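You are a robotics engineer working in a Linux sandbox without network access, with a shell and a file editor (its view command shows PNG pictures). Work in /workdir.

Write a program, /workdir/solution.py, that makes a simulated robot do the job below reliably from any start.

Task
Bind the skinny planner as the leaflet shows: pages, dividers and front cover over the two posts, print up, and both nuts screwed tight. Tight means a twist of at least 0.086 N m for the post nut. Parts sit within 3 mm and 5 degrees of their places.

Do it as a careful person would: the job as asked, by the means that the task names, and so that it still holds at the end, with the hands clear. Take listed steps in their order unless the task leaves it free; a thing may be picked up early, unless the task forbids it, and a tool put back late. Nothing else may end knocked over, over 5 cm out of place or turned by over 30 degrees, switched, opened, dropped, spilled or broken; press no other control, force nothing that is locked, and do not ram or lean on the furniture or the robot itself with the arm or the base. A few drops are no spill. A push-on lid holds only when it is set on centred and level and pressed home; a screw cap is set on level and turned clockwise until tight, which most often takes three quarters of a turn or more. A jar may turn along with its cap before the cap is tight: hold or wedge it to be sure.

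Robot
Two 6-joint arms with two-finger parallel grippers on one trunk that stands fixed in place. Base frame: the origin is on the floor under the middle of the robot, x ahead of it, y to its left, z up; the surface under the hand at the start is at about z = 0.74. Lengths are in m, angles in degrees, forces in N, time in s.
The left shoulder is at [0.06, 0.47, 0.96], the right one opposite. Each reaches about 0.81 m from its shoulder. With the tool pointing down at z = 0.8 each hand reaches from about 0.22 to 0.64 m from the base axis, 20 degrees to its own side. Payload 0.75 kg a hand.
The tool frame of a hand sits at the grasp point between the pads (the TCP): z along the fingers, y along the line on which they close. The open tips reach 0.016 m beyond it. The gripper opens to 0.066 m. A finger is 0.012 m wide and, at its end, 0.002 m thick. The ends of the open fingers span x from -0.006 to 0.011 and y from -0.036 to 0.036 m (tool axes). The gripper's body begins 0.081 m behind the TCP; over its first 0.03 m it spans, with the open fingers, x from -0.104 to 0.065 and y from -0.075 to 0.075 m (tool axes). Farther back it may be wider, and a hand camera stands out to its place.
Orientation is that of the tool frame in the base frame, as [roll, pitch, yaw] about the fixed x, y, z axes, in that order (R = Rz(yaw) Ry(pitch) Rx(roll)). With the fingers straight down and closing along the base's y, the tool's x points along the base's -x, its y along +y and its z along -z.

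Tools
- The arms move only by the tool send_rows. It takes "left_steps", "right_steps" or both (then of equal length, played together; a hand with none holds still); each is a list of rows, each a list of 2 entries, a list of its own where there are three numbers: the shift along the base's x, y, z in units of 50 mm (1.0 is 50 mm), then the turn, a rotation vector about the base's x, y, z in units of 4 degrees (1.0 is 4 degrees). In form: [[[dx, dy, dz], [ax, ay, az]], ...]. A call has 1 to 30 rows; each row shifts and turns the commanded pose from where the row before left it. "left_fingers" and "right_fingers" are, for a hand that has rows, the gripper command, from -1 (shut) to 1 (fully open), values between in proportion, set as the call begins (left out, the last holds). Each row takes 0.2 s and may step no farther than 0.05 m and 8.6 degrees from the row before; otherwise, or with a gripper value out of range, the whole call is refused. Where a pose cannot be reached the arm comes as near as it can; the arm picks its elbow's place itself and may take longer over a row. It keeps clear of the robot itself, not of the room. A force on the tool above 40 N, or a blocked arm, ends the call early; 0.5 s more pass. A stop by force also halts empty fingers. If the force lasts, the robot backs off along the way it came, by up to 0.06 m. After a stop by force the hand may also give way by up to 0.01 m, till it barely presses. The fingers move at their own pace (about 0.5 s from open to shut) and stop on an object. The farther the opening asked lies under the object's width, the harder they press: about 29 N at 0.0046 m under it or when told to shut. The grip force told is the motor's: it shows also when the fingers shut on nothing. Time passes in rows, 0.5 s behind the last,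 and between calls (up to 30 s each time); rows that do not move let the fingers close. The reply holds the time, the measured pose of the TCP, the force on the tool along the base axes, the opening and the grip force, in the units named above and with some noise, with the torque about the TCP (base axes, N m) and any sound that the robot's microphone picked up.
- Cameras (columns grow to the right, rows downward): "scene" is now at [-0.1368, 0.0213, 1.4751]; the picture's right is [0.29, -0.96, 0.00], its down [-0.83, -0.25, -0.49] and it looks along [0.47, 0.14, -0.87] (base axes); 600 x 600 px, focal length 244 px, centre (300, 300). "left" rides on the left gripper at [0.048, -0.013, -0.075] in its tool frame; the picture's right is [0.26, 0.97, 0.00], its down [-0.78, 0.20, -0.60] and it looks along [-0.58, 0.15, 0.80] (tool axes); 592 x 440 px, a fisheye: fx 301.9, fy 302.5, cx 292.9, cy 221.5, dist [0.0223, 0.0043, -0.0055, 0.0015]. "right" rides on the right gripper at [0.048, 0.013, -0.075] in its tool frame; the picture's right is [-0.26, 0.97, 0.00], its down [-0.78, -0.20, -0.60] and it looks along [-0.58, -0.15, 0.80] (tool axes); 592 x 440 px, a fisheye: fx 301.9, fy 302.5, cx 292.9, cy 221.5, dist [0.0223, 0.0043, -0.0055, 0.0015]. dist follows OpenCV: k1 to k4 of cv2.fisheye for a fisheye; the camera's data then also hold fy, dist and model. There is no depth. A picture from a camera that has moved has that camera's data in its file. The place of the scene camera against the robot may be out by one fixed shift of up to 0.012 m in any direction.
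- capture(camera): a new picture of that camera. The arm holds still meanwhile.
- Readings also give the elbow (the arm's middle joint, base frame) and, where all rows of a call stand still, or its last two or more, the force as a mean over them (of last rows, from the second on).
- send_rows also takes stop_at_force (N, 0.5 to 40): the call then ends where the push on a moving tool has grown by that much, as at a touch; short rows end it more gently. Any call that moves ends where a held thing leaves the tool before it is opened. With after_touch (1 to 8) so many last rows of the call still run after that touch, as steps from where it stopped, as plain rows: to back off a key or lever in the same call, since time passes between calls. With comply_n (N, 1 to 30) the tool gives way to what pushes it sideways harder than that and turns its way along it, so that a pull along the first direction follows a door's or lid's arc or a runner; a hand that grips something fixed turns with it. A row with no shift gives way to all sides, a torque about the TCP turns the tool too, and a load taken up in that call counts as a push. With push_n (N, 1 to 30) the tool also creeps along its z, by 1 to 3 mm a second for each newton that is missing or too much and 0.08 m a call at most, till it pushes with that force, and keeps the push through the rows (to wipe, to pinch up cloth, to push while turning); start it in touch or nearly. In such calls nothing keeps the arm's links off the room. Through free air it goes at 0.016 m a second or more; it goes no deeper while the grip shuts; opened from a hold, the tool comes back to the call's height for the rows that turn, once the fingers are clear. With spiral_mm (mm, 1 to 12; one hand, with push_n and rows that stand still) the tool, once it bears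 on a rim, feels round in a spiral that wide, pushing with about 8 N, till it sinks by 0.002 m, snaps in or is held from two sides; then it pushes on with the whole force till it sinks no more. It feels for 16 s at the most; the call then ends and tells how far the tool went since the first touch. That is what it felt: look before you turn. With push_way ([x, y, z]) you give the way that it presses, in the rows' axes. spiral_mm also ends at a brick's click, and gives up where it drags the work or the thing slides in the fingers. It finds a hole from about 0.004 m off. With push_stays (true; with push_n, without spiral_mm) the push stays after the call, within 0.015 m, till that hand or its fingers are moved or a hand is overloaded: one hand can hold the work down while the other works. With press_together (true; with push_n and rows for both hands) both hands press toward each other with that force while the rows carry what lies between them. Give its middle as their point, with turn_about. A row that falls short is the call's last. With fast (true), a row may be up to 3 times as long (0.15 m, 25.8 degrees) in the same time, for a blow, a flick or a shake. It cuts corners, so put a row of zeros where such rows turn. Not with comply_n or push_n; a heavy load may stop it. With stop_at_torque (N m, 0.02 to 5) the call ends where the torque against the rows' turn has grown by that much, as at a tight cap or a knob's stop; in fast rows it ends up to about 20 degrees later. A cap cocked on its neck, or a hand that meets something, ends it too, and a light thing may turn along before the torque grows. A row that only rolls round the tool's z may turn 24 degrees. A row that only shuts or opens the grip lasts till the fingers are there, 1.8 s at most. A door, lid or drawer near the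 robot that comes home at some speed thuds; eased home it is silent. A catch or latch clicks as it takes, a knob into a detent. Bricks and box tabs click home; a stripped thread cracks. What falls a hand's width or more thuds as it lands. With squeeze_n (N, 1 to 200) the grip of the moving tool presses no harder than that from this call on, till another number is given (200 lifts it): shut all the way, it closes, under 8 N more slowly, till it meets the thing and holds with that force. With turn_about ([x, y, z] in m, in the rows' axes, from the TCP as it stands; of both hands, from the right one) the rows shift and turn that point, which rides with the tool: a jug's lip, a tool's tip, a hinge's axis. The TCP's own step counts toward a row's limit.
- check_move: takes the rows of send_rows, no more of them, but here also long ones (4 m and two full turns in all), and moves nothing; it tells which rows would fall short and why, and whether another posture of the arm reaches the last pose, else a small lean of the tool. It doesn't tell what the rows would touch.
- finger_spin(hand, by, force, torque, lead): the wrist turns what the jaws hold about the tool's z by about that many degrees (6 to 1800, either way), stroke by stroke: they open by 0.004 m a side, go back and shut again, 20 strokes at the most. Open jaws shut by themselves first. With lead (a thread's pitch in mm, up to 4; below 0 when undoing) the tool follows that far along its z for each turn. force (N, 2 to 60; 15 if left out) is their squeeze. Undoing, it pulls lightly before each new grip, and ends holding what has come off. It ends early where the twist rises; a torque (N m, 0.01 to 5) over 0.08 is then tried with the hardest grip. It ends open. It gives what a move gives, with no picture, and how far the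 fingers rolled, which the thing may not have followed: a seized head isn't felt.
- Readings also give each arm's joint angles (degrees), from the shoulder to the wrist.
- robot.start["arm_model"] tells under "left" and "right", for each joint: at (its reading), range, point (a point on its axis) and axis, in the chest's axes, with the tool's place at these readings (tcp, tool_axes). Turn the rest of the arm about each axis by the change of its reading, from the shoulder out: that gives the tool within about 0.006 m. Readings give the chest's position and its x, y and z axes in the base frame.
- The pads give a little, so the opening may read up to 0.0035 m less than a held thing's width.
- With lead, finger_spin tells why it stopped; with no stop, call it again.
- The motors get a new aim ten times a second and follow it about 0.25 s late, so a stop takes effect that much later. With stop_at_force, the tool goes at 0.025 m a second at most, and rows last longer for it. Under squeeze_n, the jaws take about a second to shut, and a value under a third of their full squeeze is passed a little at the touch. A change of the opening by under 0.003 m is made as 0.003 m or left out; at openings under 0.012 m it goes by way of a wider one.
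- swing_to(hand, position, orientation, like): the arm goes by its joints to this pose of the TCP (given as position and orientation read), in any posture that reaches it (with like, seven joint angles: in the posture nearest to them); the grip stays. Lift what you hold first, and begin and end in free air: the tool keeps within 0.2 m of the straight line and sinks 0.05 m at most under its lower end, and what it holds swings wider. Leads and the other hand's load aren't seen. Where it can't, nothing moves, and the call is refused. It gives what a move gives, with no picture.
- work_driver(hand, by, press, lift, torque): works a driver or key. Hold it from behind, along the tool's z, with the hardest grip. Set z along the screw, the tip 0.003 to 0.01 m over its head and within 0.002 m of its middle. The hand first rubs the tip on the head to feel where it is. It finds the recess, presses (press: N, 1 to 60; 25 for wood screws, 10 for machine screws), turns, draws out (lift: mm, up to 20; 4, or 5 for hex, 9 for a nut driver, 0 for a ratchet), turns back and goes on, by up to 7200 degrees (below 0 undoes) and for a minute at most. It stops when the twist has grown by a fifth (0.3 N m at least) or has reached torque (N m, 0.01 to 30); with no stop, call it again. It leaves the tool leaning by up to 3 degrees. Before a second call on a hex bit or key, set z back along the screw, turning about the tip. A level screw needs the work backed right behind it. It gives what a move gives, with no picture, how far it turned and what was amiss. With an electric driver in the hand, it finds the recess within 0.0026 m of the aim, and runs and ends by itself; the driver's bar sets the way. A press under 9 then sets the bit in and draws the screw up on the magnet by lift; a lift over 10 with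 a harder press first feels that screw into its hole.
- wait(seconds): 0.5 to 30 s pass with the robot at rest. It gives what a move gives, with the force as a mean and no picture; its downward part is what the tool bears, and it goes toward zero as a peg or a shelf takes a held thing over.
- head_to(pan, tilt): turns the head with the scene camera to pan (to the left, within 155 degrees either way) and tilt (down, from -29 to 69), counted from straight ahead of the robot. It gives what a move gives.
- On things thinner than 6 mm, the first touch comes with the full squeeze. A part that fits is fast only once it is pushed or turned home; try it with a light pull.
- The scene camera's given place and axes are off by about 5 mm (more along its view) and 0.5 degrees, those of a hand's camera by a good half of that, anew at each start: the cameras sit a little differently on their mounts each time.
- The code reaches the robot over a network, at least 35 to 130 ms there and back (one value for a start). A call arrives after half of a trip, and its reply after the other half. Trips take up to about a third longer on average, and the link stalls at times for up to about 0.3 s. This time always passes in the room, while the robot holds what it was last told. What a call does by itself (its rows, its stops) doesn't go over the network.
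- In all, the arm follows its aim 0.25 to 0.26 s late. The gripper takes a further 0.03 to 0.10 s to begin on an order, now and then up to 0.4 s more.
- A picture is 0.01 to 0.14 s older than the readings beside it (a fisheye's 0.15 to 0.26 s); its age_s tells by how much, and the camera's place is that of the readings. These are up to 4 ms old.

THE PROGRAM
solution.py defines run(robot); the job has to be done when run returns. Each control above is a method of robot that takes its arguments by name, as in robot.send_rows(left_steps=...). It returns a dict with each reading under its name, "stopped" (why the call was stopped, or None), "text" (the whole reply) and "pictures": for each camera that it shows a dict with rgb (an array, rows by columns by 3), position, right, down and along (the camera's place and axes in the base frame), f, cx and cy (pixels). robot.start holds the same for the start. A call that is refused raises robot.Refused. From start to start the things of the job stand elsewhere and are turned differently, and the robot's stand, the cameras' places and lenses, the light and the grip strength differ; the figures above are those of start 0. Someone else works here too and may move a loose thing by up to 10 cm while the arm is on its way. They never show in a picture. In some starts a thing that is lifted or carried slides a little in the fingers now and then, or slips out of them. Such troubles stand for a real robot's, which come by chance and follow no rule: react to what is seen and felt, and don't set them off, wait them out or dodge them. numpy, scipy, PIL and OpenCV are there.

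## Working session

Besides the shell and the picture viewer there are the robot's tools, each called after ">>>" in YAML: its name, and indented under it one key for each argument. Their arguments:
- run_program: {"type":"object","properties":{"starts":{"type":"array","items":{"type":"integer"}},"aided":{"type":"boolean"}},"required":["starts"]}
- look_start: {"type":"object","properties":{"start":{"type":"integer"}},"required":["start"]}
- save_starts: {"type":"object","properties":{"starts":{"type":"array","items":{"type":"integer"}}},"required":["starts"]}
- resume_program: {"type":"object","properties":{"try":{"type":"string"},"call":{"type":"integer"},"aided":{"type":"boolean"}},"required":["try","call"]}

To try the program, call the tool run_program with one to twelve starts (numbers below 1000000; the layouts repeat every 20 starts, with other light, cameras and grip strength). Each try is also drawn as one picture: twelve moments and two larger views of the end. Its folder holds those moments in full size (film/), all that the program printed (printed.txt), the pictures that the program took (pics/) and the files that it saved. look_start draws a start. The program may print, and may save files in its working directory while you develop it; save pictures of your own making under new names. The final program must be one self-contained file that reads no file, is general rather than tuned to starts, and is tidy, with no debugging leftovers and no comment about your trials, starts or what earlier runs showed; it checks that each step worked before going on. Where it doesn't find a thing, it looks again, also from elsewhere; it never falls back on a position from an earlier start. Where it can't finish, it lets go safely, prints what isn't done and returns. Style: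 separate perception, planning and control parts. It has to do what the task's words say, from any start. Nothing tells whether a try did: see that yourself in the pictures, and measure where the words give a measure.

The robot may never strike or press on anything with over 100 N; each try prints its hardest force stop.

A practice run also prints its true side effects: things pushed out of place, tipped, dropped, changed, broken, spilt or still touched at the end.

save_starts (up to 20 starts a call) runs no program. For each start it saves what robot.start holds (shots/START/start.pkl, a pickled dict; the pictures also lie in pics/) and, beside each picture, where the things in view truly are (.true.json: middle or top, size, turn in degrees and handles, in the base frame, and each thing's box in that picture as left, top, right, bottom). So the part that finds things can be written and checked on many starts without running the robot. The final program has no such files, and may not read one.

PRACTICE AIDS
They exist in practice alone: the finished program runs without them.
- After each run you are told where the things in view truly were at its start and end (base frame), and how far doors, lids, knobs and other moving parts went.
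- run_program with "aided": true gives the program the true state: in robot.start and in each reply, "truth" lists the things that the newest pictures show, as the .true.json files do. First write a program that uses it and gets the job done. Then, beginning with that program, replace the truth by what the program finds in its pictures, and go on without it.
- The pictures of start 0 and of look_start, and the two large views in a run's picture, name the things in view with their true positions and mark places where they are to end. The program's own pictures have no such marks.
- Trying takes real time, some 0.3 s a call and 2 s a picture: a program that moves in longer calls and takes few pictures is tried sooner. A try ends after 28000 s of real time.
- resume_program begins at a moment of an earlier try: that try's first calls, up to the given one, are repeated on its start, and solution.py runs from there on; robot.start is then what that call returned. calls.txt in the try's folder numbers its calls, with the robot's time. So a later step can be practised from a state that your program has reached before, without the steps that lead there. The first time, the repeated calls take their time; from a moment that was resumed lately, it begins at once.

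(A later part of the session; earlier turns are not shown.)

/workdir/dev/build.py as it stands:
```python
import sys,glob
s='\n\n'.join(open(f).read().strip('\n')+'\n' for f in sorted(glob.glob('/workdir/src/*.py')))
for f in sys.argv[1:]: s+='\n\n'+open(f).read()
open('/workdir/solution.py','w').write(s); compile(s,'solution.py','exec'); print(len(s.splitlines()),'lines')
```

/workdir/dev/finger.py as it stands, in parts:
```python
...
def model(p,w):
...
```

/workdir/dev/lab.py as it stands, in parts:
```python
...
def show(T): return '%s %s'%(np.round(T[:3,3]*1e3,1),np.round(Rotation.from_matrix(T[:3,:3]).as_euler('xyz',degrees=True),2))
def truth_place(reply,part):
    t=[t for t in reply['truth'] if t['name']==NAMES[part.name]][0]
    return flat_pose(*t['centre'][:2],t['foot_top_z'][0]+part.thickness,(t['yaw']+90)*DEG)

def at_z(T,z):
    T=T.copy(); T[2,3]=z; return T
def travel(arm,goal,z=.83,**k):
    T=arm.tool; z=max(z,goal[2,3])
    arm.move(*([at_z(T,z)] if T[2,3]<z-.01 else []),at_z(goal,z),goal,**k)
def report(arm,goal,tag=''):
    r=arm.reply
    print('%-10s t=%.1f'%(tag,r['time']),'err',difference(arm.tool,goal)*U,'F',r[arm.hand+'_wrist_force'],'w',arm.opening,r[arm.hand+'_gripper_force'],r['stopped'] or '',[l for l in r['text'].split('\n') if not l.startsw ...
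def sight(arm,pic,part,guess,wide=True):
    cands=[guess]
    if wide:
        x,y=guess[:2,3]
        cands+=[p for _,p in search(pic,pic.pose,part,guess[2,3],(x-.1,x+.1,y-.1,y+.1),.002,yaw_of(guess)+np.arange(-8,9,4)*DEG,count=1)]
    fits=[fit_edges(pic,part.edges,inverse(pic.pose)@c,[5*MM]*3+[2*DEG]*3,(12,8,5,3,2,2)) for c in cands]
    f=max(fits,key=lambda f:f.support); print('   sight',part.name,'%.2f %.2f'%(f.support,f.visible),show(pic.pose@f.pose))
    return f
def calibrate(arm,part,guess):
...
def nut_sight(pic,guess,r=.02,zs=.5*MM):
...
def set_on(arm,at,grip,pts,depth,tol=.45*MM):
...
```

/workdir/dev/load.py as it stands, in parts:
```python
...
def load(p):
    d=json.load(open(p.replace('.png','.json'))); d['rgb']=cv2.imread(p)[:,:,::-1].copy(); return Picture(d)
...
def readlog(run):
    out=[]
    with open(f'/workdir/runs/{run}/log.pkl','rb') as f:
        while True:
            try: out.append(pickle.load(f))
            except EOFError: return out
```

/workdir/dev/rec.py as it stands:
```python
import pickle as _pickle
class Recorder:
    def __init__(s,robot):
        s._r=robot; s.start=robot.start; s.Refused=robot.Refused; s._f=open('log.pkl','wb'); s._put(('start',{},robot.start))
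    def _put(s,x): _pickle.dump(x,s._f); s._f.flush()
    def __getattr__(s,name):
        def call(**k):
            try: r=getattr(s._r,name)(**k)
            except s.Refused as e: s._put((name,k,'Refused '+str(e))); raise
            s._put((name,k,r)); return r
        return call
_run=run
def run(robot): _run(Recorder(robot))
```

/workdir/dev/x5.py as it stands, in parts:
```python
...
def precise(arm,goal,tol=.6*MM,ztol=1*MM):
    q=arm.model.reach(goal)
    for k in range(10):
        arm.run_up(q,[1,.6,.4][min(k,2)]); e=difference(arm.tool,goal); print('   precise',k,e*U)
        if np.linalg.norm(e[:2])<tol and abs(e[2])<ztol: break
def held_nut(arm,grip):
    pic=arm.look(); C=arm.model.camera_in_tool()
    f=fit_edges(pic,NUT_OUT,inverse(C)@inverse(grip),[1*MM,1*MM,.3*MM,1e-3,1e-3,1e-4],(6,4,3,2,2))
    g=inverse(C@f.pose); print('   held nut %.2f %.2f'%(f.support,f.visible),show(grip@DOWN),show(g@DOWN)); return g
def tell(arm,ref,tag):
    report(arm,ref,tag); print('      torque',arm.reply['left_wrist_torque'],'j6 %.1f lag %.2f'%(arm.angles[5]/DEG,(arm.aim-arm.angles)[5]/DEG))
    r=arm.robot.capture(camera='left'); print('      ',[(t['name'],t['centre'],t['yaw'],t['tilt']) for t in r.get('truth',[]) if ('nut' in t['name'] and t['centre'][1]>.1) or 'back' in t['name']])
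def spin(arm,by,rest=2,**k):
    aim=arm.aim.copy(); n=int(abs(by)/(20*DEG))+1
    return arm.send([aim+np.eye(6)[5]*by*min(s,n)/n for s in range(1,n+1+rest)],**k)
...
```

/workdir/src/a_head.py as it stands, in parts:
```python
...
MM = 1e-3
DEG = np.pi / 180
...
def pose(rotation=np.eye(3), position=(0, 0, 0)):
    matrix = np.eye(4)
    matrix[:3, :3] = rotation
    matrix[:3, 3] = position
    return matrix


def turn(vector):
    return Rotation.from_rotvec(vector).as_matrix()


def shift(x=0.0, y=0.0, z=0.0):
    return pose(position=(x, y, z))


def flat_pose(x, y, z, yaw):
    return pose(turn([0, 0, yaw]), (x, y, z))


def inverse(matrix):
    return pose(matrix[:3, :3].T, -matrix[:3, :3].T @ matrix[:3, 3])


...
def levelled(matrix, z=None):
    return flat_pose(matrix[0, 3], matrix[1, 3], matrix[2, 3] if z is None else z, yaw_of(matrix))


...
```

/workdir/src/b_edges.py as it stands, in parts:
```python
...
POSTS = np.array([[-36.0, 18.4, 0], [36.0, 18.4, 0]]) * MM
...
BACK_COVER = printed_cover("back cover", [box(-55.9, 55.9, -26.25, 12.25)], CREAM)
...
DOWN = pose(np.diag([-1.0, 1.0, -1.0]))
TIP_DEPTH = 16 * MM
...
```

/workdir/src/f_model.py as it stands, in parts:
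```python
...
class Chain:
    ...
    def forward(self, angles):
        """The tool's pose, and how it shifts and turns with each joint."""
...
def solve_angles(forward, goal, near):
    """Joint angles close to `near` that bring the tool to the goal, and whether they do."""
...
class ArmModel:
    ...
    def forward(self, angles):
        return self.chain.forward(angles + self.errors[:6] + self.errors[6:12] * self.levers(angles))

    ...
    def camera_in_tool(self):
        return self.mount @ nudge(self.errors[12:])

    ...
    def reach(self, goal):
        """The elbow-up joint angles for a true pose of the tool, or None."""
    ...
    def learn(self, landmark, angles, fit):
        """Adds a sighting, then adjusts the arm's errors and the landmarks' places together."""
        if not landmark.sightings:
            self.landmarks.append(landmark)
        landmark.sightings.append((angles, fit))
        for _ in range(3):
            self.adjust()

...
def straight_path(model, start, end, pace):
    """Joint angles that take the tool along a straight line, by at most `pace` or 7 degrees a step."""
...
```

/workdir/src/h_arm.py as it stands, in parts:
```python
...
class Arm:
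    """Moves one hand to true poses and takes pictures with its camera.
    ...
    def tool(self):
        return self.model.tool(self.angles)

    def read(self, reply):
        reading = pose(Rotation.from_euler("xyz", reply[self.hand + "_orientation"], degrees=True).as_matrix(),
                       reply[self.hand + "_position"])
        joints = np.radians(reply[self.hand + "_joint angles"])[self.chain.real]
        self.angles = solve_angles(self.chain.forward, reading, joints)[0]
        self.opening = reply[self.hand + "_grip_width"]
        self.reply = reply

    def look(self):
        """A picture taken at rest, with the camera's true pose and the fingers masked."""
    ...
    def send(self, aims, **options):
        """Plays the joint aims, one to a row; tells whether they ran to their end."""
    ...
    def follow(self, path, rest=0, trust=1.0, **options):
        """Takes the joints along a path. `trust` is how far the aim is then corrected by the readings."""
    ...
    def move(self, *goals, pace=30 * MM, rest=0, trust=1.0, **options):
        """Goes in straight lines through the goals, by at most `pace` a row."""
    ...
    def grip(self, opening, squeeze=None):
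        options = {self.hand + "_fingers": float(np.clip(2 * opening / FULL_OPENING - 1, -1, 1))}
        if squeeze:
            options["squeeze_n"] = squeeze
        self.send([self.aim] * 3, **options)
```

```bash
cd /workdir; cut -c1-250 runs/012_start8/printed.txt
```

```text
mount [ 49.   -9.5 -74.4] [-36.62   0.01  75.18] 1.0
   sight back cover 0.99 1.00 [348.4 258.8 739.9] [-1.31  2.5  15.64]
   errors [-0.   -0.09 -0.09 -3.75 -0.12  0.01] [360.2 266.1 743. ] [ 0.    0.   13.05]
   sight back cover 1.00 0.61 [353.6 269.9 742.6] [ 0.88  0.32 12.94]
   errors [ 0.   -0.09 -0.24 -3.24 -0.2   5.05] [357.  266.2 743. ] [ 0.    0.   18.41]
   sight back cover 0.96 0.95 [357.3 265.9 742.9] [-0.09  0.15 18.36]
   errors [-0.   -0.18  0.22 -3.22 -0.47  5.13] [356.6 266.4 742.9] [ 0.    0.   18.49]
   sight back cover 0.97 0.87 [356.8 265.  743.1] [ 0.78  0.11 18.56]
   errors [-0.   -0.27  0.41 -3.04 -0.7   4.94] [355.4 265.3 743. ] [ 0.    0.   18.42] mount [ 50.1 -10.2 -74.5] [-36.84   0.12  75.2 ]
off [ 5.36  5.25 -0.04]
   nut 1.56 0.72 1.00 [253.9 401.3 756. ] [0. 0. 0.] [254.3 401.5 756. ] [-0.  0.  0.]
   precise 0 [ 1.44  0.35 -1.15 -0.32 -0.39  0.48]
   precise 1 [ 0.14  0.23 -0.16  0.12 -0.02 -0.01]
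shut       t=26.8 err [-1.84 -0.01 -0.3   0.39  0.26  0.5 ] F [3.3, 1.0, 3.3] w 0.0139 12.3  []
turned     t=30.6 err [-1.37 -0.69 -0.41  0.34 -0.12 90.29] F [2.0, 0.9, 2.1] w 0.026 0.0  []
shut       t=32.2 err [-2.21 -1.26 -0.52  0.29  0.12 90.19] F [3.0, 0.4, 3.7] w 0.0139 18.0  []
   sight back cover 0.98 1.00 [355.4 265.6 743.1] [-0.92 -0.63 18.49]
   errors [-0.   -0.06  0.15 -2.77 -0.37  4.5 ] [355.  264.5 742.9] [ 0.   0.  18.2] mount [ 50.7 -10.4 -74.6] [-37.08   0.16  75.2 ]
   held nut 0.67 0.60 [0.  0.  8.3] [0. 0. 0.] [ 0.4 -0.3  8.4] [0. 0. 0.]
   settle 0 [-1.74  0.77] h 5.1 [-0.02  0.11  0.41  0.24 -0.18  0.09]
   settle 1 [0.18 0.18] h 2.3 [-0.15  0.03  0.16  0.25 -0.27 -0.16]
pushed     t=45.0 err [-1.39  0.88 -2.68  0.13  0.1   0.08] F [-0.5, 1.6, 6.4] w 0.0139 18.7  []
   joints moved [ 0.2   0.81  0.13 -0.32 -0.18  0.35]
set        t=45.0 err [-1.39  0.88 -2.68  0.13  0.1   0.08] F [-0.5, 1.6, 6.4] w 0.0139 18.7  []
      torque [-0.12, -0.11, -0.05] j6 133.5 lag 0.06
       [('back cover', [0.348, 0.261, 0.757], -74.0, 0), ('post nut', [0.309, 0.269, 0.776], -156.0, 0)]
turn 0     t=49.1 err [-1.2   1.1  -3.79  0.39  0.09 90.9 ] F [-0.4, 1.0, 9.7] w 0.0139 18.0  []
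      torque [-0.02, -0.07, 0.21] j6 -135.8 lag -0.65
       [('back cover', [0.348, 0.261, 0.757], -74.0, 0), ('post nut', [0.309, 0.269, 0.776], -65.0, 0)]
eased      t=50.2 err [-1.39  1.1  -3.59  0.4   0.09 90.5 ] F [5.6, -3.4, -1.9] w 0.0139 18.7  []
open       t=52.0 err [-2.28  1.83 -3.6   0.72  0.12 90.2 ] F [-1.4, 2.2, 1.2] w 0.026 0.0  []
back       t=55.4 err [-3.    1.52 -3.91  0.31  0.54 -0.52] F [3.4, -2.1, -1.9] w 0.026 0.1  []
regrip     t=57.2 err [-3.22  1.16 -3.83  0.18  0.72 -0.02] F [0.9, 0.1, -0.3] w 0.0139 17.5  []
turn 1     t=61.7 err [-3.87  0.81 -5.11  1.02  0.16 90.49] F [-1.1, -0.4, 9.2] w 0.0139 17.8  []
      torque [0.1, 0.02, 0.04] j6 -135.9 lag -0.58
       [('back cover', [0.346, 0.26, 0.757], -75.0, 0), ('post nut', [0.307, 0.269, 0.775], 25.0, 0)]
eased      t=62.8 err [-3.55  1.1  -4.9   1.03  0.   90.39] F [2.8, -1.2, 0.1] w 0.0139 18.0  []
open       t=64.0 err [-3.78  1.   -4.71  0.86  0.15 90.39] F [2.2, -2.2, -4.4] w 0.026 0.0  []
back       t=67.4 err [-4.01  0.23 -4.64  0.19  0.73 -0.82] F [6.1, -4.8, -4.6] w 0.026 0.1  []
regrip     t=69.0 err [-3.82  0.31 -4.53  0.17  0.62  0.08] F [3.2, -3.8, 0.4] w 0.0139 18.5  []
turn 2     t=73.4 err [-3.51  1.74 -5.63  1.01  0.32 90.39] F [1.2, -0.9, 4.6] w 0.0139 19.0  []
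      torque [0.15, 0.04, 0.06] j6 -136.4 lag -0.04
       [('back cover', [0.345, 0.261, 0.757], -75.0, 0), ('post nut', [0.305, 0.269, 0.775], 115.0, 0)]
eased      t=74.5 err [-3.29  2.23 -5.52  1.03  0.16 90.29] F [3.4, -2.6, -0.9] w 0.0139 19.0  []
open       t=76.0 err [-2.5   1.39 -4.6   0.56  0.11 90.29] F [6.2, -5.0, -4.3] w 0.0257 0.0  []
back       t=79.3 err [-2.73  0.9  -4.41  0.1   0.42 -0.23] F [6.1, -4.5, -3.2] w 0.0257 0.1  []
regrip     t=81.0 err [-3.43  1.13 -4.43  0.17  0.62  0.38] F [0.8, -2.1, 1.0] w 0.0139 16.9  []
turn 3     t=86.6 err [-2.02  2.1  -5.61  0.7   0.14 91.09] F [-0.2, 0.6, 6.6] w 0.0139 17.4  []
      torque [0.08, 0.04, 0.15] j6 -135.7 lag -0.76
       [('back cover', [0.346, 0.26, 0.757], -76.0, 0), ('post nut', [0.306, 0.27, 0.774], -154.0, 0)]
eased      t=87.7 err [-3.01  2.86 -5.53  1.08  0.26 90.99] F [3.1, -0.8, 0.7] w 0.0139 17.6  []
open       t=89.1 err [-1.93  1.79 -4.9   0.46  0.19 90.89] F [5.3, -4.2, -4.8] w 0.0257 0.2  []
back       t=92.5 err [-3.9   2.15 -4.52  0.47  0.76 -0.22] F [0.3, -0.2, -4.3] w 0.0257 0.0  []
regrip     t=94.3 err [-3.32  1.35 -4.63  0.26  0.73  0.28] F [3.1, -1.5, 0.1] w 0.0139 17.4  []
turn 4     t=99.9 err [-3.32  2.15 -5.73  1.01  0.32 90.59] F [-0.2, 0.1, 5.4] w 0.0139 17.6  []
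      torque [0.17, 0.02, 0.1] j6 -136.3 lag -0.15
       [('back cover', [0.345, 0.26, 0.757], -77.0, 0), ('post nut', [0.305, 0.27, 0.773], -64.0, 0)]
eased      t=101.0 err [-3.1   2.53 -5.62  1.02  0.17 90.59] F [3.1, -0.9, 0.8] w 0.0139 17.0  []
open       t=102.5 err [-2.01  1.9  -4.6   0.55  0.11 90.59] F [8.1, -4.2, -3.8] w 0.0257 0.1  []
back       t=105.9 err [-2.82  1.64 -4.62  0.28  0.63 -0.02] F [2.2, -0.5, -3.0] w 0.0257 0.2  []
regrip     t=107.7 err [-2.53  1.52 -4.52  0.18  0.52  0.38] F [2.6, -1.2, 0.1] w 0.0139 18.5  []
turn 5     t=112.9 err [-2.21  2.22 -5.41  0.84  0.16 91.39] F [-0.2, 0.4, 4.9] w 0.0139 19.0  []
      torque [-0.05, -0.1, 0.14] j6 -135.4 lag -1.06
       [('back cover', [0.346, 0.26, 0.757], -77.0, 0), ('post nut', [0.307, 0.27, 0.773], 27.0, 0)]
eased      t=114.0 err [-2.71  2.44 -5.32  0.92  0.25 91.29] F [1.9, -1.5, 1.2] w 0.0139 18.7  []
open       t=115.4 err [-1.64  1.69 -5.3   0.45  0.19 91.09] F [6.5, -5.2, -4.3] w 0.0257 0.0  []
back       t=118.9 err [-4.2   2.08 -4.54  0.45  0.95  0.19] F [1.6, -0.2, -2.8] w 0.0257 0.0  []
regrip     t=120.8 err [-3.69  1.85 -4.42  0.46  0.75  0.39] F [0.9, -0.4, -0.2] w 0.0139 18.8  []
turn 6     t=125.6 err [-2.82  2.34 -5.52  0.92  0.24 91.09] F [-0.2, -1.1, 4.2] w 0.0139 19.0  []
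      torque [0.12, 0.02, 0.1] j6 -135.8 lag -0.69
       [('back cover', [0.345, 0.259, 0.757], -77.0, 0), ('post nut', [0.306, 0.27, 0.772], 116.0, 0)]
eased      t=126.7 err [-2.9   2.19 -5.4   0.79  0.07 90.69] F [6.9, -4.0, -0.6] w 0.0139 19.1  []
open       t=128.3 err [-3.48  2.51 -5.3   1.03  0.01 90.69] F [-1.2, 1.8, 0.0] w 0.0257 0.0  []
back       t=131.7 err [-3.99  2.34 -4.62  0.56  0.76  0.09] F [1.5, -1.3, -3.9] w 0.0257 0.1  []
regrip     t=133.3 err [-3.92  1.24 -4.63  0.25  0.72  0.68] F [2.5, -2.5, -0.7] w 0.0139 17.3  []
turn 7     t=138.1 err [-4.31  1.53 -5.53  0.99  0.33 90.99] F [-0.9, -1.1, 5.5] w 0.0139 17.5  []
      torque [-0.01, -0.06, 0.15] j6 -135.7 lag -0.72
       [('back cover', [0.342, 0.251, 0.757], -89.0, 0), ('post nut', [0.306, 0.269, 0.772], -154.0, 0)]
eased      t=139.3 err [-3.99  1.99 -5.41  0.94  0.09 90.89] F [4.8, -3.6, -0.8] w 0.0139 17.2  []
open       t=141.1 err [-3.79  1.8  -5.41  0.94  0.09 90.89] F [0.2, 1.1, 0.3] w 0.026 0.1  []
back       t=144.5 err [-3.94  0.3  -5.03  0.07  0.61  0.07] F [5.9, -4.7, -4.6] w 0.026 0.0  []
regrip     t=146.1 err [-4.75  0.54 -4.85  0.04  0.8   0.57] F [3.8, -2.9, 0.7] w 0.0139 18.5  []
turn 8     t=150.6 err [-4.11  1.91 -5.92  0.99  0.19 91.48] F [-3.2, 1.9, 4.7] w 0.0121 19.5  []
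      torque [-0.15, -0.16, 0.16] j6 -135.1 lag -1.39
       [('back cover', [0.277, 0.302, 0.757], 62.0, 0), ('post nut', [0.3, 0.269, 0.772], -21.0, 0)]
eased      t=151.8 err [-3.89  2.8  -5.71  1.02  0.02 90.98] F [2.0, -1.7, 0.4] w 0.0121 19.2  []
open       t=153.2 err [-2.81  1.98 -4.9   0.62  0.05 90.99] F [6.6, -4.7, -4.4] w 0.026 0.0  []
back       t=156.6 err [-3.52  1.53 -4.52  0.27  0.63  0.18] F [3.4, -3.6, -2.6] w 0.026 0.1  []
regrip     t=158.2 err [-4.04  1.16 -4.45  0.14  0.81  0.68] F [1.3, -0.3, -0.4] w 0.0141 17.8  []
again 0    t=162.0 err [ -5.01   2.48  -6.16   0.44   1.23 -18.43] F [-4.1, 1.5, 5.9] w 0.0139 17.5  []
      torque [-0.12, -0.21, 0.21] j6 114.6 lag -1.11
       [('back cover', [0.282, 0.303, 0.757], 61.0, 0), ('post nut', [0.305, 0.269, 0.772], -22.0, 0)]
again 1    t=168.6 err [ -4.85   2.    -7.08  -0.01   1.33 -38.75] F [-0.6, -0.9, 5.3] w 0.0141 18.2  []
      torque [0.11, 0.07, 0.08] j6 93.9 lag -0.41
       [('back cover', [0.286, 0.305, 0.757], 54.0, 0), ('post nut', [0.304, 0.268, 0.772], -29.0, 0)]
again 2    t=174.3 err [ -4.75   1.28  -7.27  -0.23   1.28 -58.54] F [0.6, -1.7, 2.4] w 0.0141 17.2  []
      torque [0.02, -0.05, 0.14] j6 74.3 lag -0.74
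       [('back cover', [0.286, 0.304, 0.757], 52.0, 0), ('post nut', [0.303, 0.267, 0.772], -31.0, 0)]
open       t=176.8 err [ -3.71   0.76  -4.54  -0.18   0.83 -59.12] F [5.7, -5.7, -5.9] w 0.026 0.1  []
      torque [0.13, 0.07, 0.07] j6 73.9 lag -0.35
       [('back cover', [0.286, 0.304, 0.757], 52.0, 0), ('post nut', [0.303, 0.267, 0.772], -31.0, 0)]
```

```bash
cd /workdir
cat > dev/an7.py <<'E'
exec(open('dev/load.py').read())
log=readlog('012_start8'); st=log[0][2]
class R: start=st
L=Arm(R,'left')
C=pose(np.diag([-1.,1,-1]),st['left_position']); A=[];B=[];Ji=[]
for i,(n,k,r) in enumerate(log[1:]):
    if n!='send_rows': continue
    for s,a in k['left_steps']:
        C=pose(turn(np.array(a)*4*DEG)@C[:3,:3],C[:3,3]+np.array(s)*.05)
    L.read(r); qc=solve_angles(L.chain.forward,C,L.angles)[0]
    J=L.chain.forward(L.angles)[1]; tau=J.T@np.r_[r['left_wrist_force'],r['left_wrist_torque']]
    A.append(L.angles-qc);B.append(tau);Ji.append(np.linalg.inv(J)[:,:3])
A,B,Ji=map(np.array,(A,B,Ji))
for j in range(6):
    X=np.c_[B[:,j],np.ones(len(B))]; sel=slice(18,None)
    c,res,_,_=np.linalg.lstsq(X[sel],A[sel,j]/DEG,rcond=None)
    print(j,'deg per Nm %.3f'%c[0],'K %.1f Nm/rad'%(1/c[0]/DEG),'off %.2f'%c[1],'rms %.3f'%np.std(X[sel]@c-A[sel,j]/DEG),'tau range',B[sel,j].min().round(2),B[sel,j].max().round(2))
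E
python dev/an7.py
```

```text
0 deg per Nm 0.182 K 315.7 Nm/rad off -0.17 rms 0.096 tau range -0.52 0.35
1 deg per Nm 0.405 K 141.4 Nm/rad off 0.18 rms 0.344 tau range -3.01 1.19
2 deg per Nm -0.008 K -6744.3 Nm/rad off -0.08 rms 0.077 tau range -3.28 0.99
3 deg per Nm 0.302 K 189.5 Nm/rad off -0.05 rms 0.264 tau range -0.23 0.31
4 deg per Nm 0.125 K 456.8 Nm/rad off 1.17 rms 0.152 tau range -1.68 0.63
5 deg per Nm 4.046 K 14.2 Nm/rad off 0.26 rms 0.389 tau range -0.2 0.21
```

```bash
cd /workdir; cat > dev/x7.py <<'E'
exec(open('/workdir/dev/x6.py').read().split('def run')[0])
KJ=np.array([80,80,80,10,10,10.])
def push(arm,F): return -F*arm.chain.forward(arm.angles)[1][2]/KJ
def turn_on(arm,q,by,F,step,shut=False,**k):
    d=push(arm,F); d=d+np.clip(4*d,-arm.FRICTION,arm.FRICTION)*[0,1,1,0,0,0]; n=int(abs(by)/step+.99); e=np.eye(6)[5]
    base=q+arm.bias
    if shut: k['left_fingers']=-1.; k['squeeze_n']=200
    aims=[arm.aim]*2*shut+[base+d/2,base+d]+[base+d+e*by*s/n for s in range(1,n+1)]
    return arm.send(aims+aims[-1:],**k)
def run(robot):
    L=Arm(robot,'left'); st=robot.start; e=np.eye(6)[5]
    lm=calibrate(L,BACK_COVER,truth_place(st,BACK_COVER))
    t=[t for t in st['truth'] if 'nut' in t['name'] and t['centre'][1]>.2][0]
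    off=lm.place[:3,3]-truth_place(st,BACK_COVER)[:3,3]; print('off',off*1e3)
    guess=flat_pose(t['centre'][0]+off[0],t['centre'][1]+off[1],.756,0)
    travel(L,flat_pose(*guess[:3,3],0)@shift(0,0,.04)@DOWN,z=.80,rest=3)
    guess=levelled(nut_sight(L.look(),guess))
    place=flat_pose(*guess[:2,3],.756,0); grip=shift(0,0,TIP_DEPTH-.007)@DOWN
    L.grip(.035); L.move(place@shift(0,0,.012)@grip,pace=.008)
    precise(L,place@grip,1*MM); grip=inverse(place)@L.tool
    L.grip(0,200); report(L,place@grip,'shut'); L.grip(.026); spin(L,90*DEG); L.grip(0); report(L,place@grip,'shut')
    grip=shift(0,0,L.tool[2,3]-.756)@DOWN
    L.move(at_z(L.tool,.81),pace=.01)
    yaw=100*DEG
    at=lm.place@shift(*POSTS[0]); at=flat_pose(*at[:2,3],.785,yaw)
    travel(L,at@shift(.0,0,.03)@grip,z=.81,rest=3); pic=L.look()
    f=sight(L,pic,BACK_COVER,lm.place,False); L.model.learn(lm,L.angles,f); print('   errors',L.model.errors[:6]/DEG,show(lm.place),'mount',show(L.model.camera_in_tool()))
    grip=held_nut(L,grip)
    at=lm.place@shift(*POSTS[0]); at=flat_pose(*at[:2,3],.785,yaw)
    set_on(L,at,grip,np.array([[0,0,-.010]]),5*MM,tol=.35*MM); tell(L,at@grip,'set')
    q=L.angles.copy()
    for F in (0,5,10,15,20,0):
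        d=push(L,F); L.send([q+L.bias+d]*5); report(L,at@grip,'F=%d'%F); print('      mean',L.reply.get('left_mean force'),'d',d/DEG,'moved',(L.angles-q)/DEG)
    held_nut(L,grip)
    top=L.tool.copy()
    for k in range(8):
        q=L.model.reach(shift(0,0,-k*.53*MM)@top)
        by=-270*DEG if k<7 else -200*DEG
        ok=turn_on(L,q,by,5,22.5*DEG,shut=True,stop_at_torque=.09)
        tell(L,at@grip,'turn %d'%k)
        if not ok: break
        q2=q+L.bias+e*by
        L.send([q2]*2)
        L.send([q2]*2+[q2-e*by*s/12 for s in range(1,13)],left_fingers=-.25); report(L,at@grip,'back')
    L.grip(.026); L.follow(straight_path(L.model,L.angles,q,.01),1,0); L.grip(0); held_nut(L,grip)
    for tq in (.03,.06,.09,.09,.12,.15,.2,.3):
        q[5]=L.angles[5]; d=push(L,12); L.send([q+L.bias+d/2]+[q+L.bias+d]*3); report(L,at@grip,'pressed'); a=L.angles[5]
        aim=L.aim.copy(); n=16 if tq>.05 else 28
        L.send([aim-e*4*DEG*s for s in range(1,n+1)],stop_at_torque=tq); print('   rolled %.1f'%((L.angles[5]-a)/DEG)); tell(L,at@grip,'tq %.2f'%tq)
        q[5]=L.angles[5]; L.send([q+L.bias]*2); L.grip(.026); 
        if L.angles[5]<0: spin(L,90*DEG)
        L.grip(0)
    L.grip(.026); tell(L,at@grip,'open')
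E
python dev/build.py dev/lab.py dev/x7.py dev/rec.py
```

```text
874 lines
```

>>> run_program:
  starts: [8]
  aided: true

```text
start 8: the program crashed; ended at 0 s after 0 calls; force stops 0; side effects: none; picture: runs/013_start8/film.png
truly, at the start (base frame, m): back cover middle [0.35, 0.26, 0.757], turned -73.0 degrees; note page block middle [0.353, 0.491, 0.76], turned -89.0 degrees; teal tab divider middle [0.349, -0.097, 0.759], turned -94.0 degrees; week page block middle [0.354, 0.405, 0.76], turned -89.0 degrees; orange tab divider middle [0.362, 0.074, 0.759], turned -94.0 degrees; month page block middle [0.352, 0.577, 0.76], turned -89.0 degrees; striped front cover middle [0.35, -0.011, 0.759], turned -94.0 degrees; post nut middle [0.252, 0.397, 0.751], turned -167.0 degrees; post nut middle [0.246, -0.003, 0.751], turned 86.0 degrees; cover tray middle [0.335, -0.01, 0.749], turned -94.0 degrees; planner leaflet middle [0.618, 0.238, 0.873], turned -91.0 degrees; page tray middle [0.338, 0.491, 0.749], turned -89.0 degrees; folded teal t-shirt middle [0.53, -0.405, 0.771], turned -89.0 degrees
truly, at the end (base frame, m): back cover middle [0.35, 0.26, 0.757], turned -73.0 degrees; note page block middle [0.353, 0.491, 0.76], turned -89.0 degrees; teal tab divider middle [0.349, -0.097, 0.759], turned -94.0 degrees; week page block middle [0.354, 0.405, 0.76], turned -89.0 degrees; orange tab divider middle [0.362, 0.074, 0.759], turned -94.0 degrees; month page block middle [0.352, 0.577, 0.76], turned -89.0 degrees; striped front cover middle [0.35, -0.011, 0.759], turned -94.0 degrees; post nut middle [0.252, 0.397, 0.751], turned -167.0 degrees; post nut middle [0.246, -0.003, 0.751], turned 86.0 degrees; cover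 tray middle [0.335, -0.01, 0.749], turned -94.0 degrees; planner leaflet middle [0.618, 0.238, 0.873], turned -91.0 degrees; page tray middle [0.338, 0.491, 0.749], turned -89.0 degrees; folded teal t-shirt middle [0.53, -0.405, 0.771], turned -89.0 degrees
Traceback (most recent call last):
  File "solution.py", line 807, in <module>
    exec(open('/workdir/dev/x6.py').read().split('def run')[0])
    ~~~~^^^^^^^^^^^^^^^^^^^^^^^^^^^^^^^^^^^^^^^^^^^^^^^^^^^^^^^
  File "<string>", line 2
    exec(open('/workdir/dev/x5.py').read().split('
                                                 ^
SyntaxError: unterminated string literal (detected at line 2)
```

```bash
cd /workdir; cut -c1-250 runs/013_start8/printed.txt | tail -n +9
```

```text
  File "<frozen runpy>", line 88, in _run_code
  File "solution.py", line 807, in <module>
    exec(open('/workdir/dev/x6.py').read().split('def run')[0])
    ~~~~^^^^^^^^^^^^^^^^^^^^^^^^^^^^^^^^^^^^^^^^^^^^^^^^^^^^^^^
  File "<string>", line 2
    exec(open('/workdir/dev/x5.py').read().split('
                                                 ^
SyntaxError: unterminated string literal (detected at line 2)
```

```bash
cd /workdir; python - <<'E'
open('dev/lab.py','a').write('ArmModel.SPREAD[12:15]=1*MM\n'+open('dev/x5.py').read().split('def run')[0].split('\n',1)[1])
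s=open('dev/x7.py').read().split('\n',1)[1]; open('dev/x7.py','w').write(s)
E
python dev/build.py dev/lab.py dev/x7.py dev/rec.py; python -c "import runpy; runpy.run_path('solution.py')"
```

```text
890 lines
```

>>> run_program:
  starts: [8,28]
  aided: true

```text
start 8: the program ran to its end; ended at 215 s after 119 calls; force stops 0; side effects: none; picture: runs/014_start8/film.png
truly, at the start (base frame, m): back cover middle [0.35, 0.26, 0.757], turned -73.0 degrees; note page block middle [0.353, 0.491, 0.76], turned -89.0 degrees; teal tab divider middle [0.349, -0.097, 0.759], turned -94.0 degrees; week page block middle [0.354, 0.405, 0.76], turned -89.0 degrees; orange tab divider middle [0.362, 0.074, 0.759], turned -94.0 degrees; month page block middle [0.352, 0.577, 0.76], turned -89.0 degrees; striped front cover middle [0.35, -0.011, 0.759], turned -94.0 degrees; post nut middle [0.252, 0.397, 0.751], turned -167.0 degrees; post nut middle [0.246, -0.003, 0.751], turned 86.0 degrees; cover tray middle [0.335, -0.01, 0.749], turned -94.0 degrees; planner leaflet middle [0.618, 0.238, 0.873], turned -91.0 degrees; page tray middle [0.338, 0.491, 0.749], turned -89.0 degrees; folded teal t-shirt middle [0.53, -0.405, 0.771], turned -89.0 degrees
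truly, at the end (base frame, m): back cover middle [0.328, 0.236, 0.757], turned -74.0 degrees; note page block middle [0.353, 0.491, 0.76], turned -89.0 degrees; teal tab divider middle [0.349, -0.097, 0.759], turned -94.0 degrees; week page block middle [0.354, 0.405, 0.76], turned -89.0 degrees; orange tab divider middle [0.362, 0.074, 0.759], turned -94.0 degrees; month page block middle [0.352, 0.577, 0.76], turned -89.0 degrees; striped front cover middle [0.35, -0.011, 0.759], turned -94.0 degrees; post nut middle [0.289, 0.244, 0.774], turned -99.0 degrees; post nut middle [0.246, -0.003, 0.751], turned 86.0 degrees; page tray middle [0.338, 0.491, 0.749], turned -89.0 degrees; cover tray middle [0.335, -0.01, 0.749], turned -94.0 degrees; planner leaflet middle [0.618, 0.238, 0.873], turned -91.0 degrees; folded teal t-shirt middle [0.53, -0.405, 0.771], turned -89.0 degrees
[  3.04   0.4   -6.77   0.24   0.21 -84.37] F [3.6, -2.7, 22.1] w 0.0139 33.2  []
   rolled -64.8
tq 0.09    t=149.4 err [  -1.37    1.45  -10.     -1.61    0.67 -147.86] F [-0.3, -1.1, 21.2] w 0.0136 32.9  []
      torque [-0.1, -0.18, 0.2] j6 -16.2 lag 0.63
       [('back cover', [0.346, 0.255, 0.757], -84.0, 0), ('post nut', [0.308, 0.27, 0.774], 85.0, 0)]
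pressed    t=156.8 err [  3.45  -0.18  -7.13   0.5   -0.11 -58.09] F [4.8, -3.9, 21.8] w 0.0136 33.3  []
   rolled -65.9
tq 0.09    t=161.1 err [  -0.26   -1.51   -8.37   -0.98    0.25 -122.36] F [1.8, -4.1, 19.5] w 0.0136 32.8  []
      torque [-0.01, -0.14, 0.05] j6 9.6 lag 0.94
       [('back cover', [0.342, 0.252, 0.757], -85.0, 0), ('post nut', [0.305, 0.268, 0.774], 22.0, 0)]
pressed    t=166.5 err [  -1.43   -0.02   -8.9    -1.41    0.97 -124.53] F [3.5, -3.6, 21.6] w 0.0136 32.7  []
   rolled -64.2
tq 0.12    t=171.7 err [ -6.55   0.85 -12.29   4.56  -1.31 171.06] F [-5.2, -1.2, 20.3] w 0.0136 33.2  []
      torque [0.0, -0.1, 0.06] j6 -57.0 lag 1.51
       [('back cover', [0.34, 0.256, 0.758], -88.0, 1), ('post nut', [0.304, 0.273, 0.774], -45.0, 1)]
pressed    t=179.1 err [   2.86    0.05   -8.42   -0.31    0.29 -100.87] F [4.7, -3.6, 22.9] w 0.0134 33.0  []
   rolled -65.1
tq 0.15    t=185.4 err [  -4.79    0.48  -10.26   -3.18    1.27 -165.42] F [-3.5, -2.7, 20.6] w 0.0134 32.5  []
      torque [-0.02, -0.12, 0.1] j6 -33.7 lag 1.73
       [('back cover', [0.339, 0.257, 0.759], -87.0, 4), ('post nut', [0.302, 0.275, 0.775], -111.0, 4)]
pressed    t=192.8 err [ -9.57  11.12 -19.63   0.08   3.6  -76.97] F [1.1, -0.2, 3.0] w 0.0 26.3  []
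   rolled -64.6
tq 0.20    t=197.6 err [ -15.     13.35  -22.85   -4.17    5.09 -140.48] F [-4.1, 2.9, 2.2] w 0.0 25.6  []
      torque [-0.11, -0.08, 0.19] j6 -8.9 lag 0.80
       [('back cover', [0.33, 0.242, 0.757], -78.0, 0)]
pressed    t=205.0 err [ -9.13  10.23 -18.69   1.06   2.93 -51.86] F [2.1, -0.1, 3.3] w 0.0 25.7  []
   rolled -65.2
tq 0.30    t=209.2 err [ -15.2    11.05  -22.13   -2.39    4.79 -115.83] F [-4.2, 1.0, 1.7] w 0.0 25.4  []
      torque [-0.08, -0.04, 0.18] j6 16.2 lag 0.91
       [('back cover', [0.329, 0.239, 0.757], -76.0, 0), ('post nut', [0.29, 0.248, 0.774], -100.0, 0)]
open       t=214.9 err [  -2.69    1.62   -8.7    -1.32    1.53 -117.13] F [-0.9, 2.4, -0.6] w 0.026 0.0  []
      torque [-0.11, -0.04, 0.0] j6 14.8 lag 1.43
       [('back cover', [0.328, 0.236, 0.757], -74.0, 0), ('post nut', [0.289, 0.244, 0.774], -99.0, 0)]

start 28: the program ran to its end; ended at 177 s after 105 calls; force stops 0; side effects: none; picture: runs/014_start28/film.png
truly, at the start (base frame, m): back cover middle [0.349, 0.26, 0.757], turned -73.0 degrees; note page block middle [0.353, 0.491, 0.76], turned -89.0 degrees; teal tab divider middle [0.349, -0.097, 0.759], turned -94.0 degrees; week page block middle [0.353, 0.405, 0.76], turned -89.0 degrees; orange tab divider middle [0.362, 0.074, 0.759], turned -94.0 degrees; month page block middle [0.352, 0.577, 0.76], turned -89.0 degrees; striped front cover middle [0.35, -0.011, 0.759], turned -94.0 degrees; post nut middle [0.252, 0.397, 0.751], turned -167.0 degrees; post nut middle [0.246, -0.003, 0.751], turned 86.0 degrees; cover tray middle [0.335, -0.01, 0.749], turned -94.0 degrees; planner leaflet middle [0.618, 0.239, 0.873], turned -91.0 degrees; page tray middle [0.338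, 0.491, 0.749], turned -89.0 degrees; folded teal t-shirt middle [0.53, -0.404, 0.771], turned -89.0 degrees; folded teal t-shirt middle [0.54, -0.4, 0.75], turned -91.0 degrees
truly, at the end (base frame, m): back cover middle [0.304, 0.265, 0.757], turned -87.0 degrees; note page block middle [0.353, 0.491, 0.76], turned -89.0 degrees; teal tab divider middle [0.349, -0.097, 0.759], turned -94.0 degrees; week page block middle [0.353, 0.405, 0.76], turned -89.0 degrees; orange tab divider middle [0.362, 0.074, 0.759], turned -94.0 degrees; month page block middle [0.352, 0.577, 0.76], turned -89.0 degrees; striped front cover middle [0.35, -0.011, 0.759], turned -94.0 degrees; post nut middle [0.268, 0.281, 0.775], turned -111.0 degrees; post nut middle [0.246, -0.003, 0.751], turned 86.0 degrees; page tray middle [0.338, 0.491, 0.749], turned -89.0 degrees; cover tray middle [0.335, -0.01, 0.749], turned -94.0 degrees; planner leaflet middle [0.618, 0.239, 0.873], turned -91.0 degrees; folded teal t-shirt middle [0.53, -0.404, 0.771], turned -89.0 degrees; folded teal t-shirt middle [0.54, -0.4, 0.75], turned -91.0 degrees
 F [6.0, -3.7, 21.5] w 0.0137 32.9  []
   rolled -64.3
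tq 0.09    t=114.7 err [  -6.07    4.94  -13.95   -2.87    1.82 -151.16] F [1.9, -3.8, 17.5] w 0.0137 33.7  []
      torque [0.07, -0.09, 0.05] j6 -18.7 lag 0.47
       [('back cover', [0.333, 0.251, 0.758], -99.0, 1), ('post nut', [0.3, 0.275, 0.775], -6.0, 1)]
pressed    t=121.8 err [ -0.78   3.99 -10.05  -0.1    0.76 -62.05] F [7.0, -5.8, 19.5] w 0.0134 33.0  []
   rolled -64.3
tq 0.09    t=127.5 err [  -5.21    2.85  -12.53   -1.67    1.17 -125.8 ] F [-1.4, -2.1, 19.1] w 0.0134 32.7  []
      torque [-0.1, -0.13, 0.13] j6 6.9 lag 0.18
       [('back cover', [0.33, 0.25, 0.758], -97.0, 1), ('post nut', [0.297, 0.273, 0.775], -70.0, 1)]
pressed    t=132.4 err [  -5.18    5.22  -13.14   -2.      1.84 -128.38] F [1.5, -3.7, 20.0] w 0.0134 32.8  []
   rolled -62.8
tq 0.12    t=137.8 err [-12.95   4.58 -15.89   5.49  -1.93 167.88] F [-2.6, -4.4, 16.0] w 0.0134 33.0  []
      torque [0.16, 0.08, 0.3] j6 -58.7 lag -0.11
       [('back cover', [0.329, 0.256, 0.758], -100.0, 1), ('post nut', [0.296, 0.281, 0.775], -135.0, 1)]
pressed    t=144.8 err [ -12.4    12.56  -22.37   -1.64    4.04 -103.95] F [1.2, -3.0, 3.6] w 0.0 22.8  []
   rolled -63.3
tq 0.15    t=150.2 err [ -16.12   16.16  -24.69   -6.      4.95 -167.36] F [-3.3, 0.9, 3.4] w 0.0 22.4  []
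      torque [0.03, 0.11, 0.19] j6 -34.6 lag 0.08
       [('back cover', [0.306, 0.264, 0.757], -87.0, 0), ('post nut', [0.269, 0.28, 0.775], -111.0, 0)]
pressed    t=157.2 err [-12.68  12.85 -21.05  -0.48   3.94 -78.72] F [0.7, -0.1, 2.5] w 0.0 26.0  []
   rolled -64.3
tq 0.20    t=161.0 err [ -17.64   14.97  -23.41   -4.51    5.09 -142.52] F [-4.3, 3.5, 3.1] w 0.0 25.8  []
      torque [0.05, -0.02, 0.09] j6 -10.0 lag 0.61
       [('back cover', [0.304, 0.265, 0.757], -87.0, 0), ('post nut', [0.268, 0.281, 0.775], -111.0, 0)]
pressed    t=168.1 err [-12.17  13.12 -21.23   0.52   3.67 -53.83] F [1.8, -2.3, 3.6] w 0.0 25.5  []
   rolled -65.0
tq 0.30    t=171.8 err [ -17.33   15.35  -23.39   -2.82    5.4  -118.36] F [-5.7, 2.7, 2.5] w 0.0 25.6  []
      torque [0.04, -0.11, 0.01] j6 14.4 lag 0.70
       [('back cover', [0.304, 0.265, 0.757], -87.0, 0), ('post nut', [0.268, 0.281, 0.775], -111.0, 0)]
open       t=176.9 err [  -5.73    5.79  -10.53   -1.87    2.21 -119.47] F [-1.1, 1.0, -5.0] w 0.026 0.0  []
      torque [-0.07, -0.12, -0.03] j6 13.1 lag 1.05
       [('back cover', [0.304, 0.265, 0.757], -87.0, 0), ('post nut', [0.268, 0.281, 0.775], -111.0, 0)]
```

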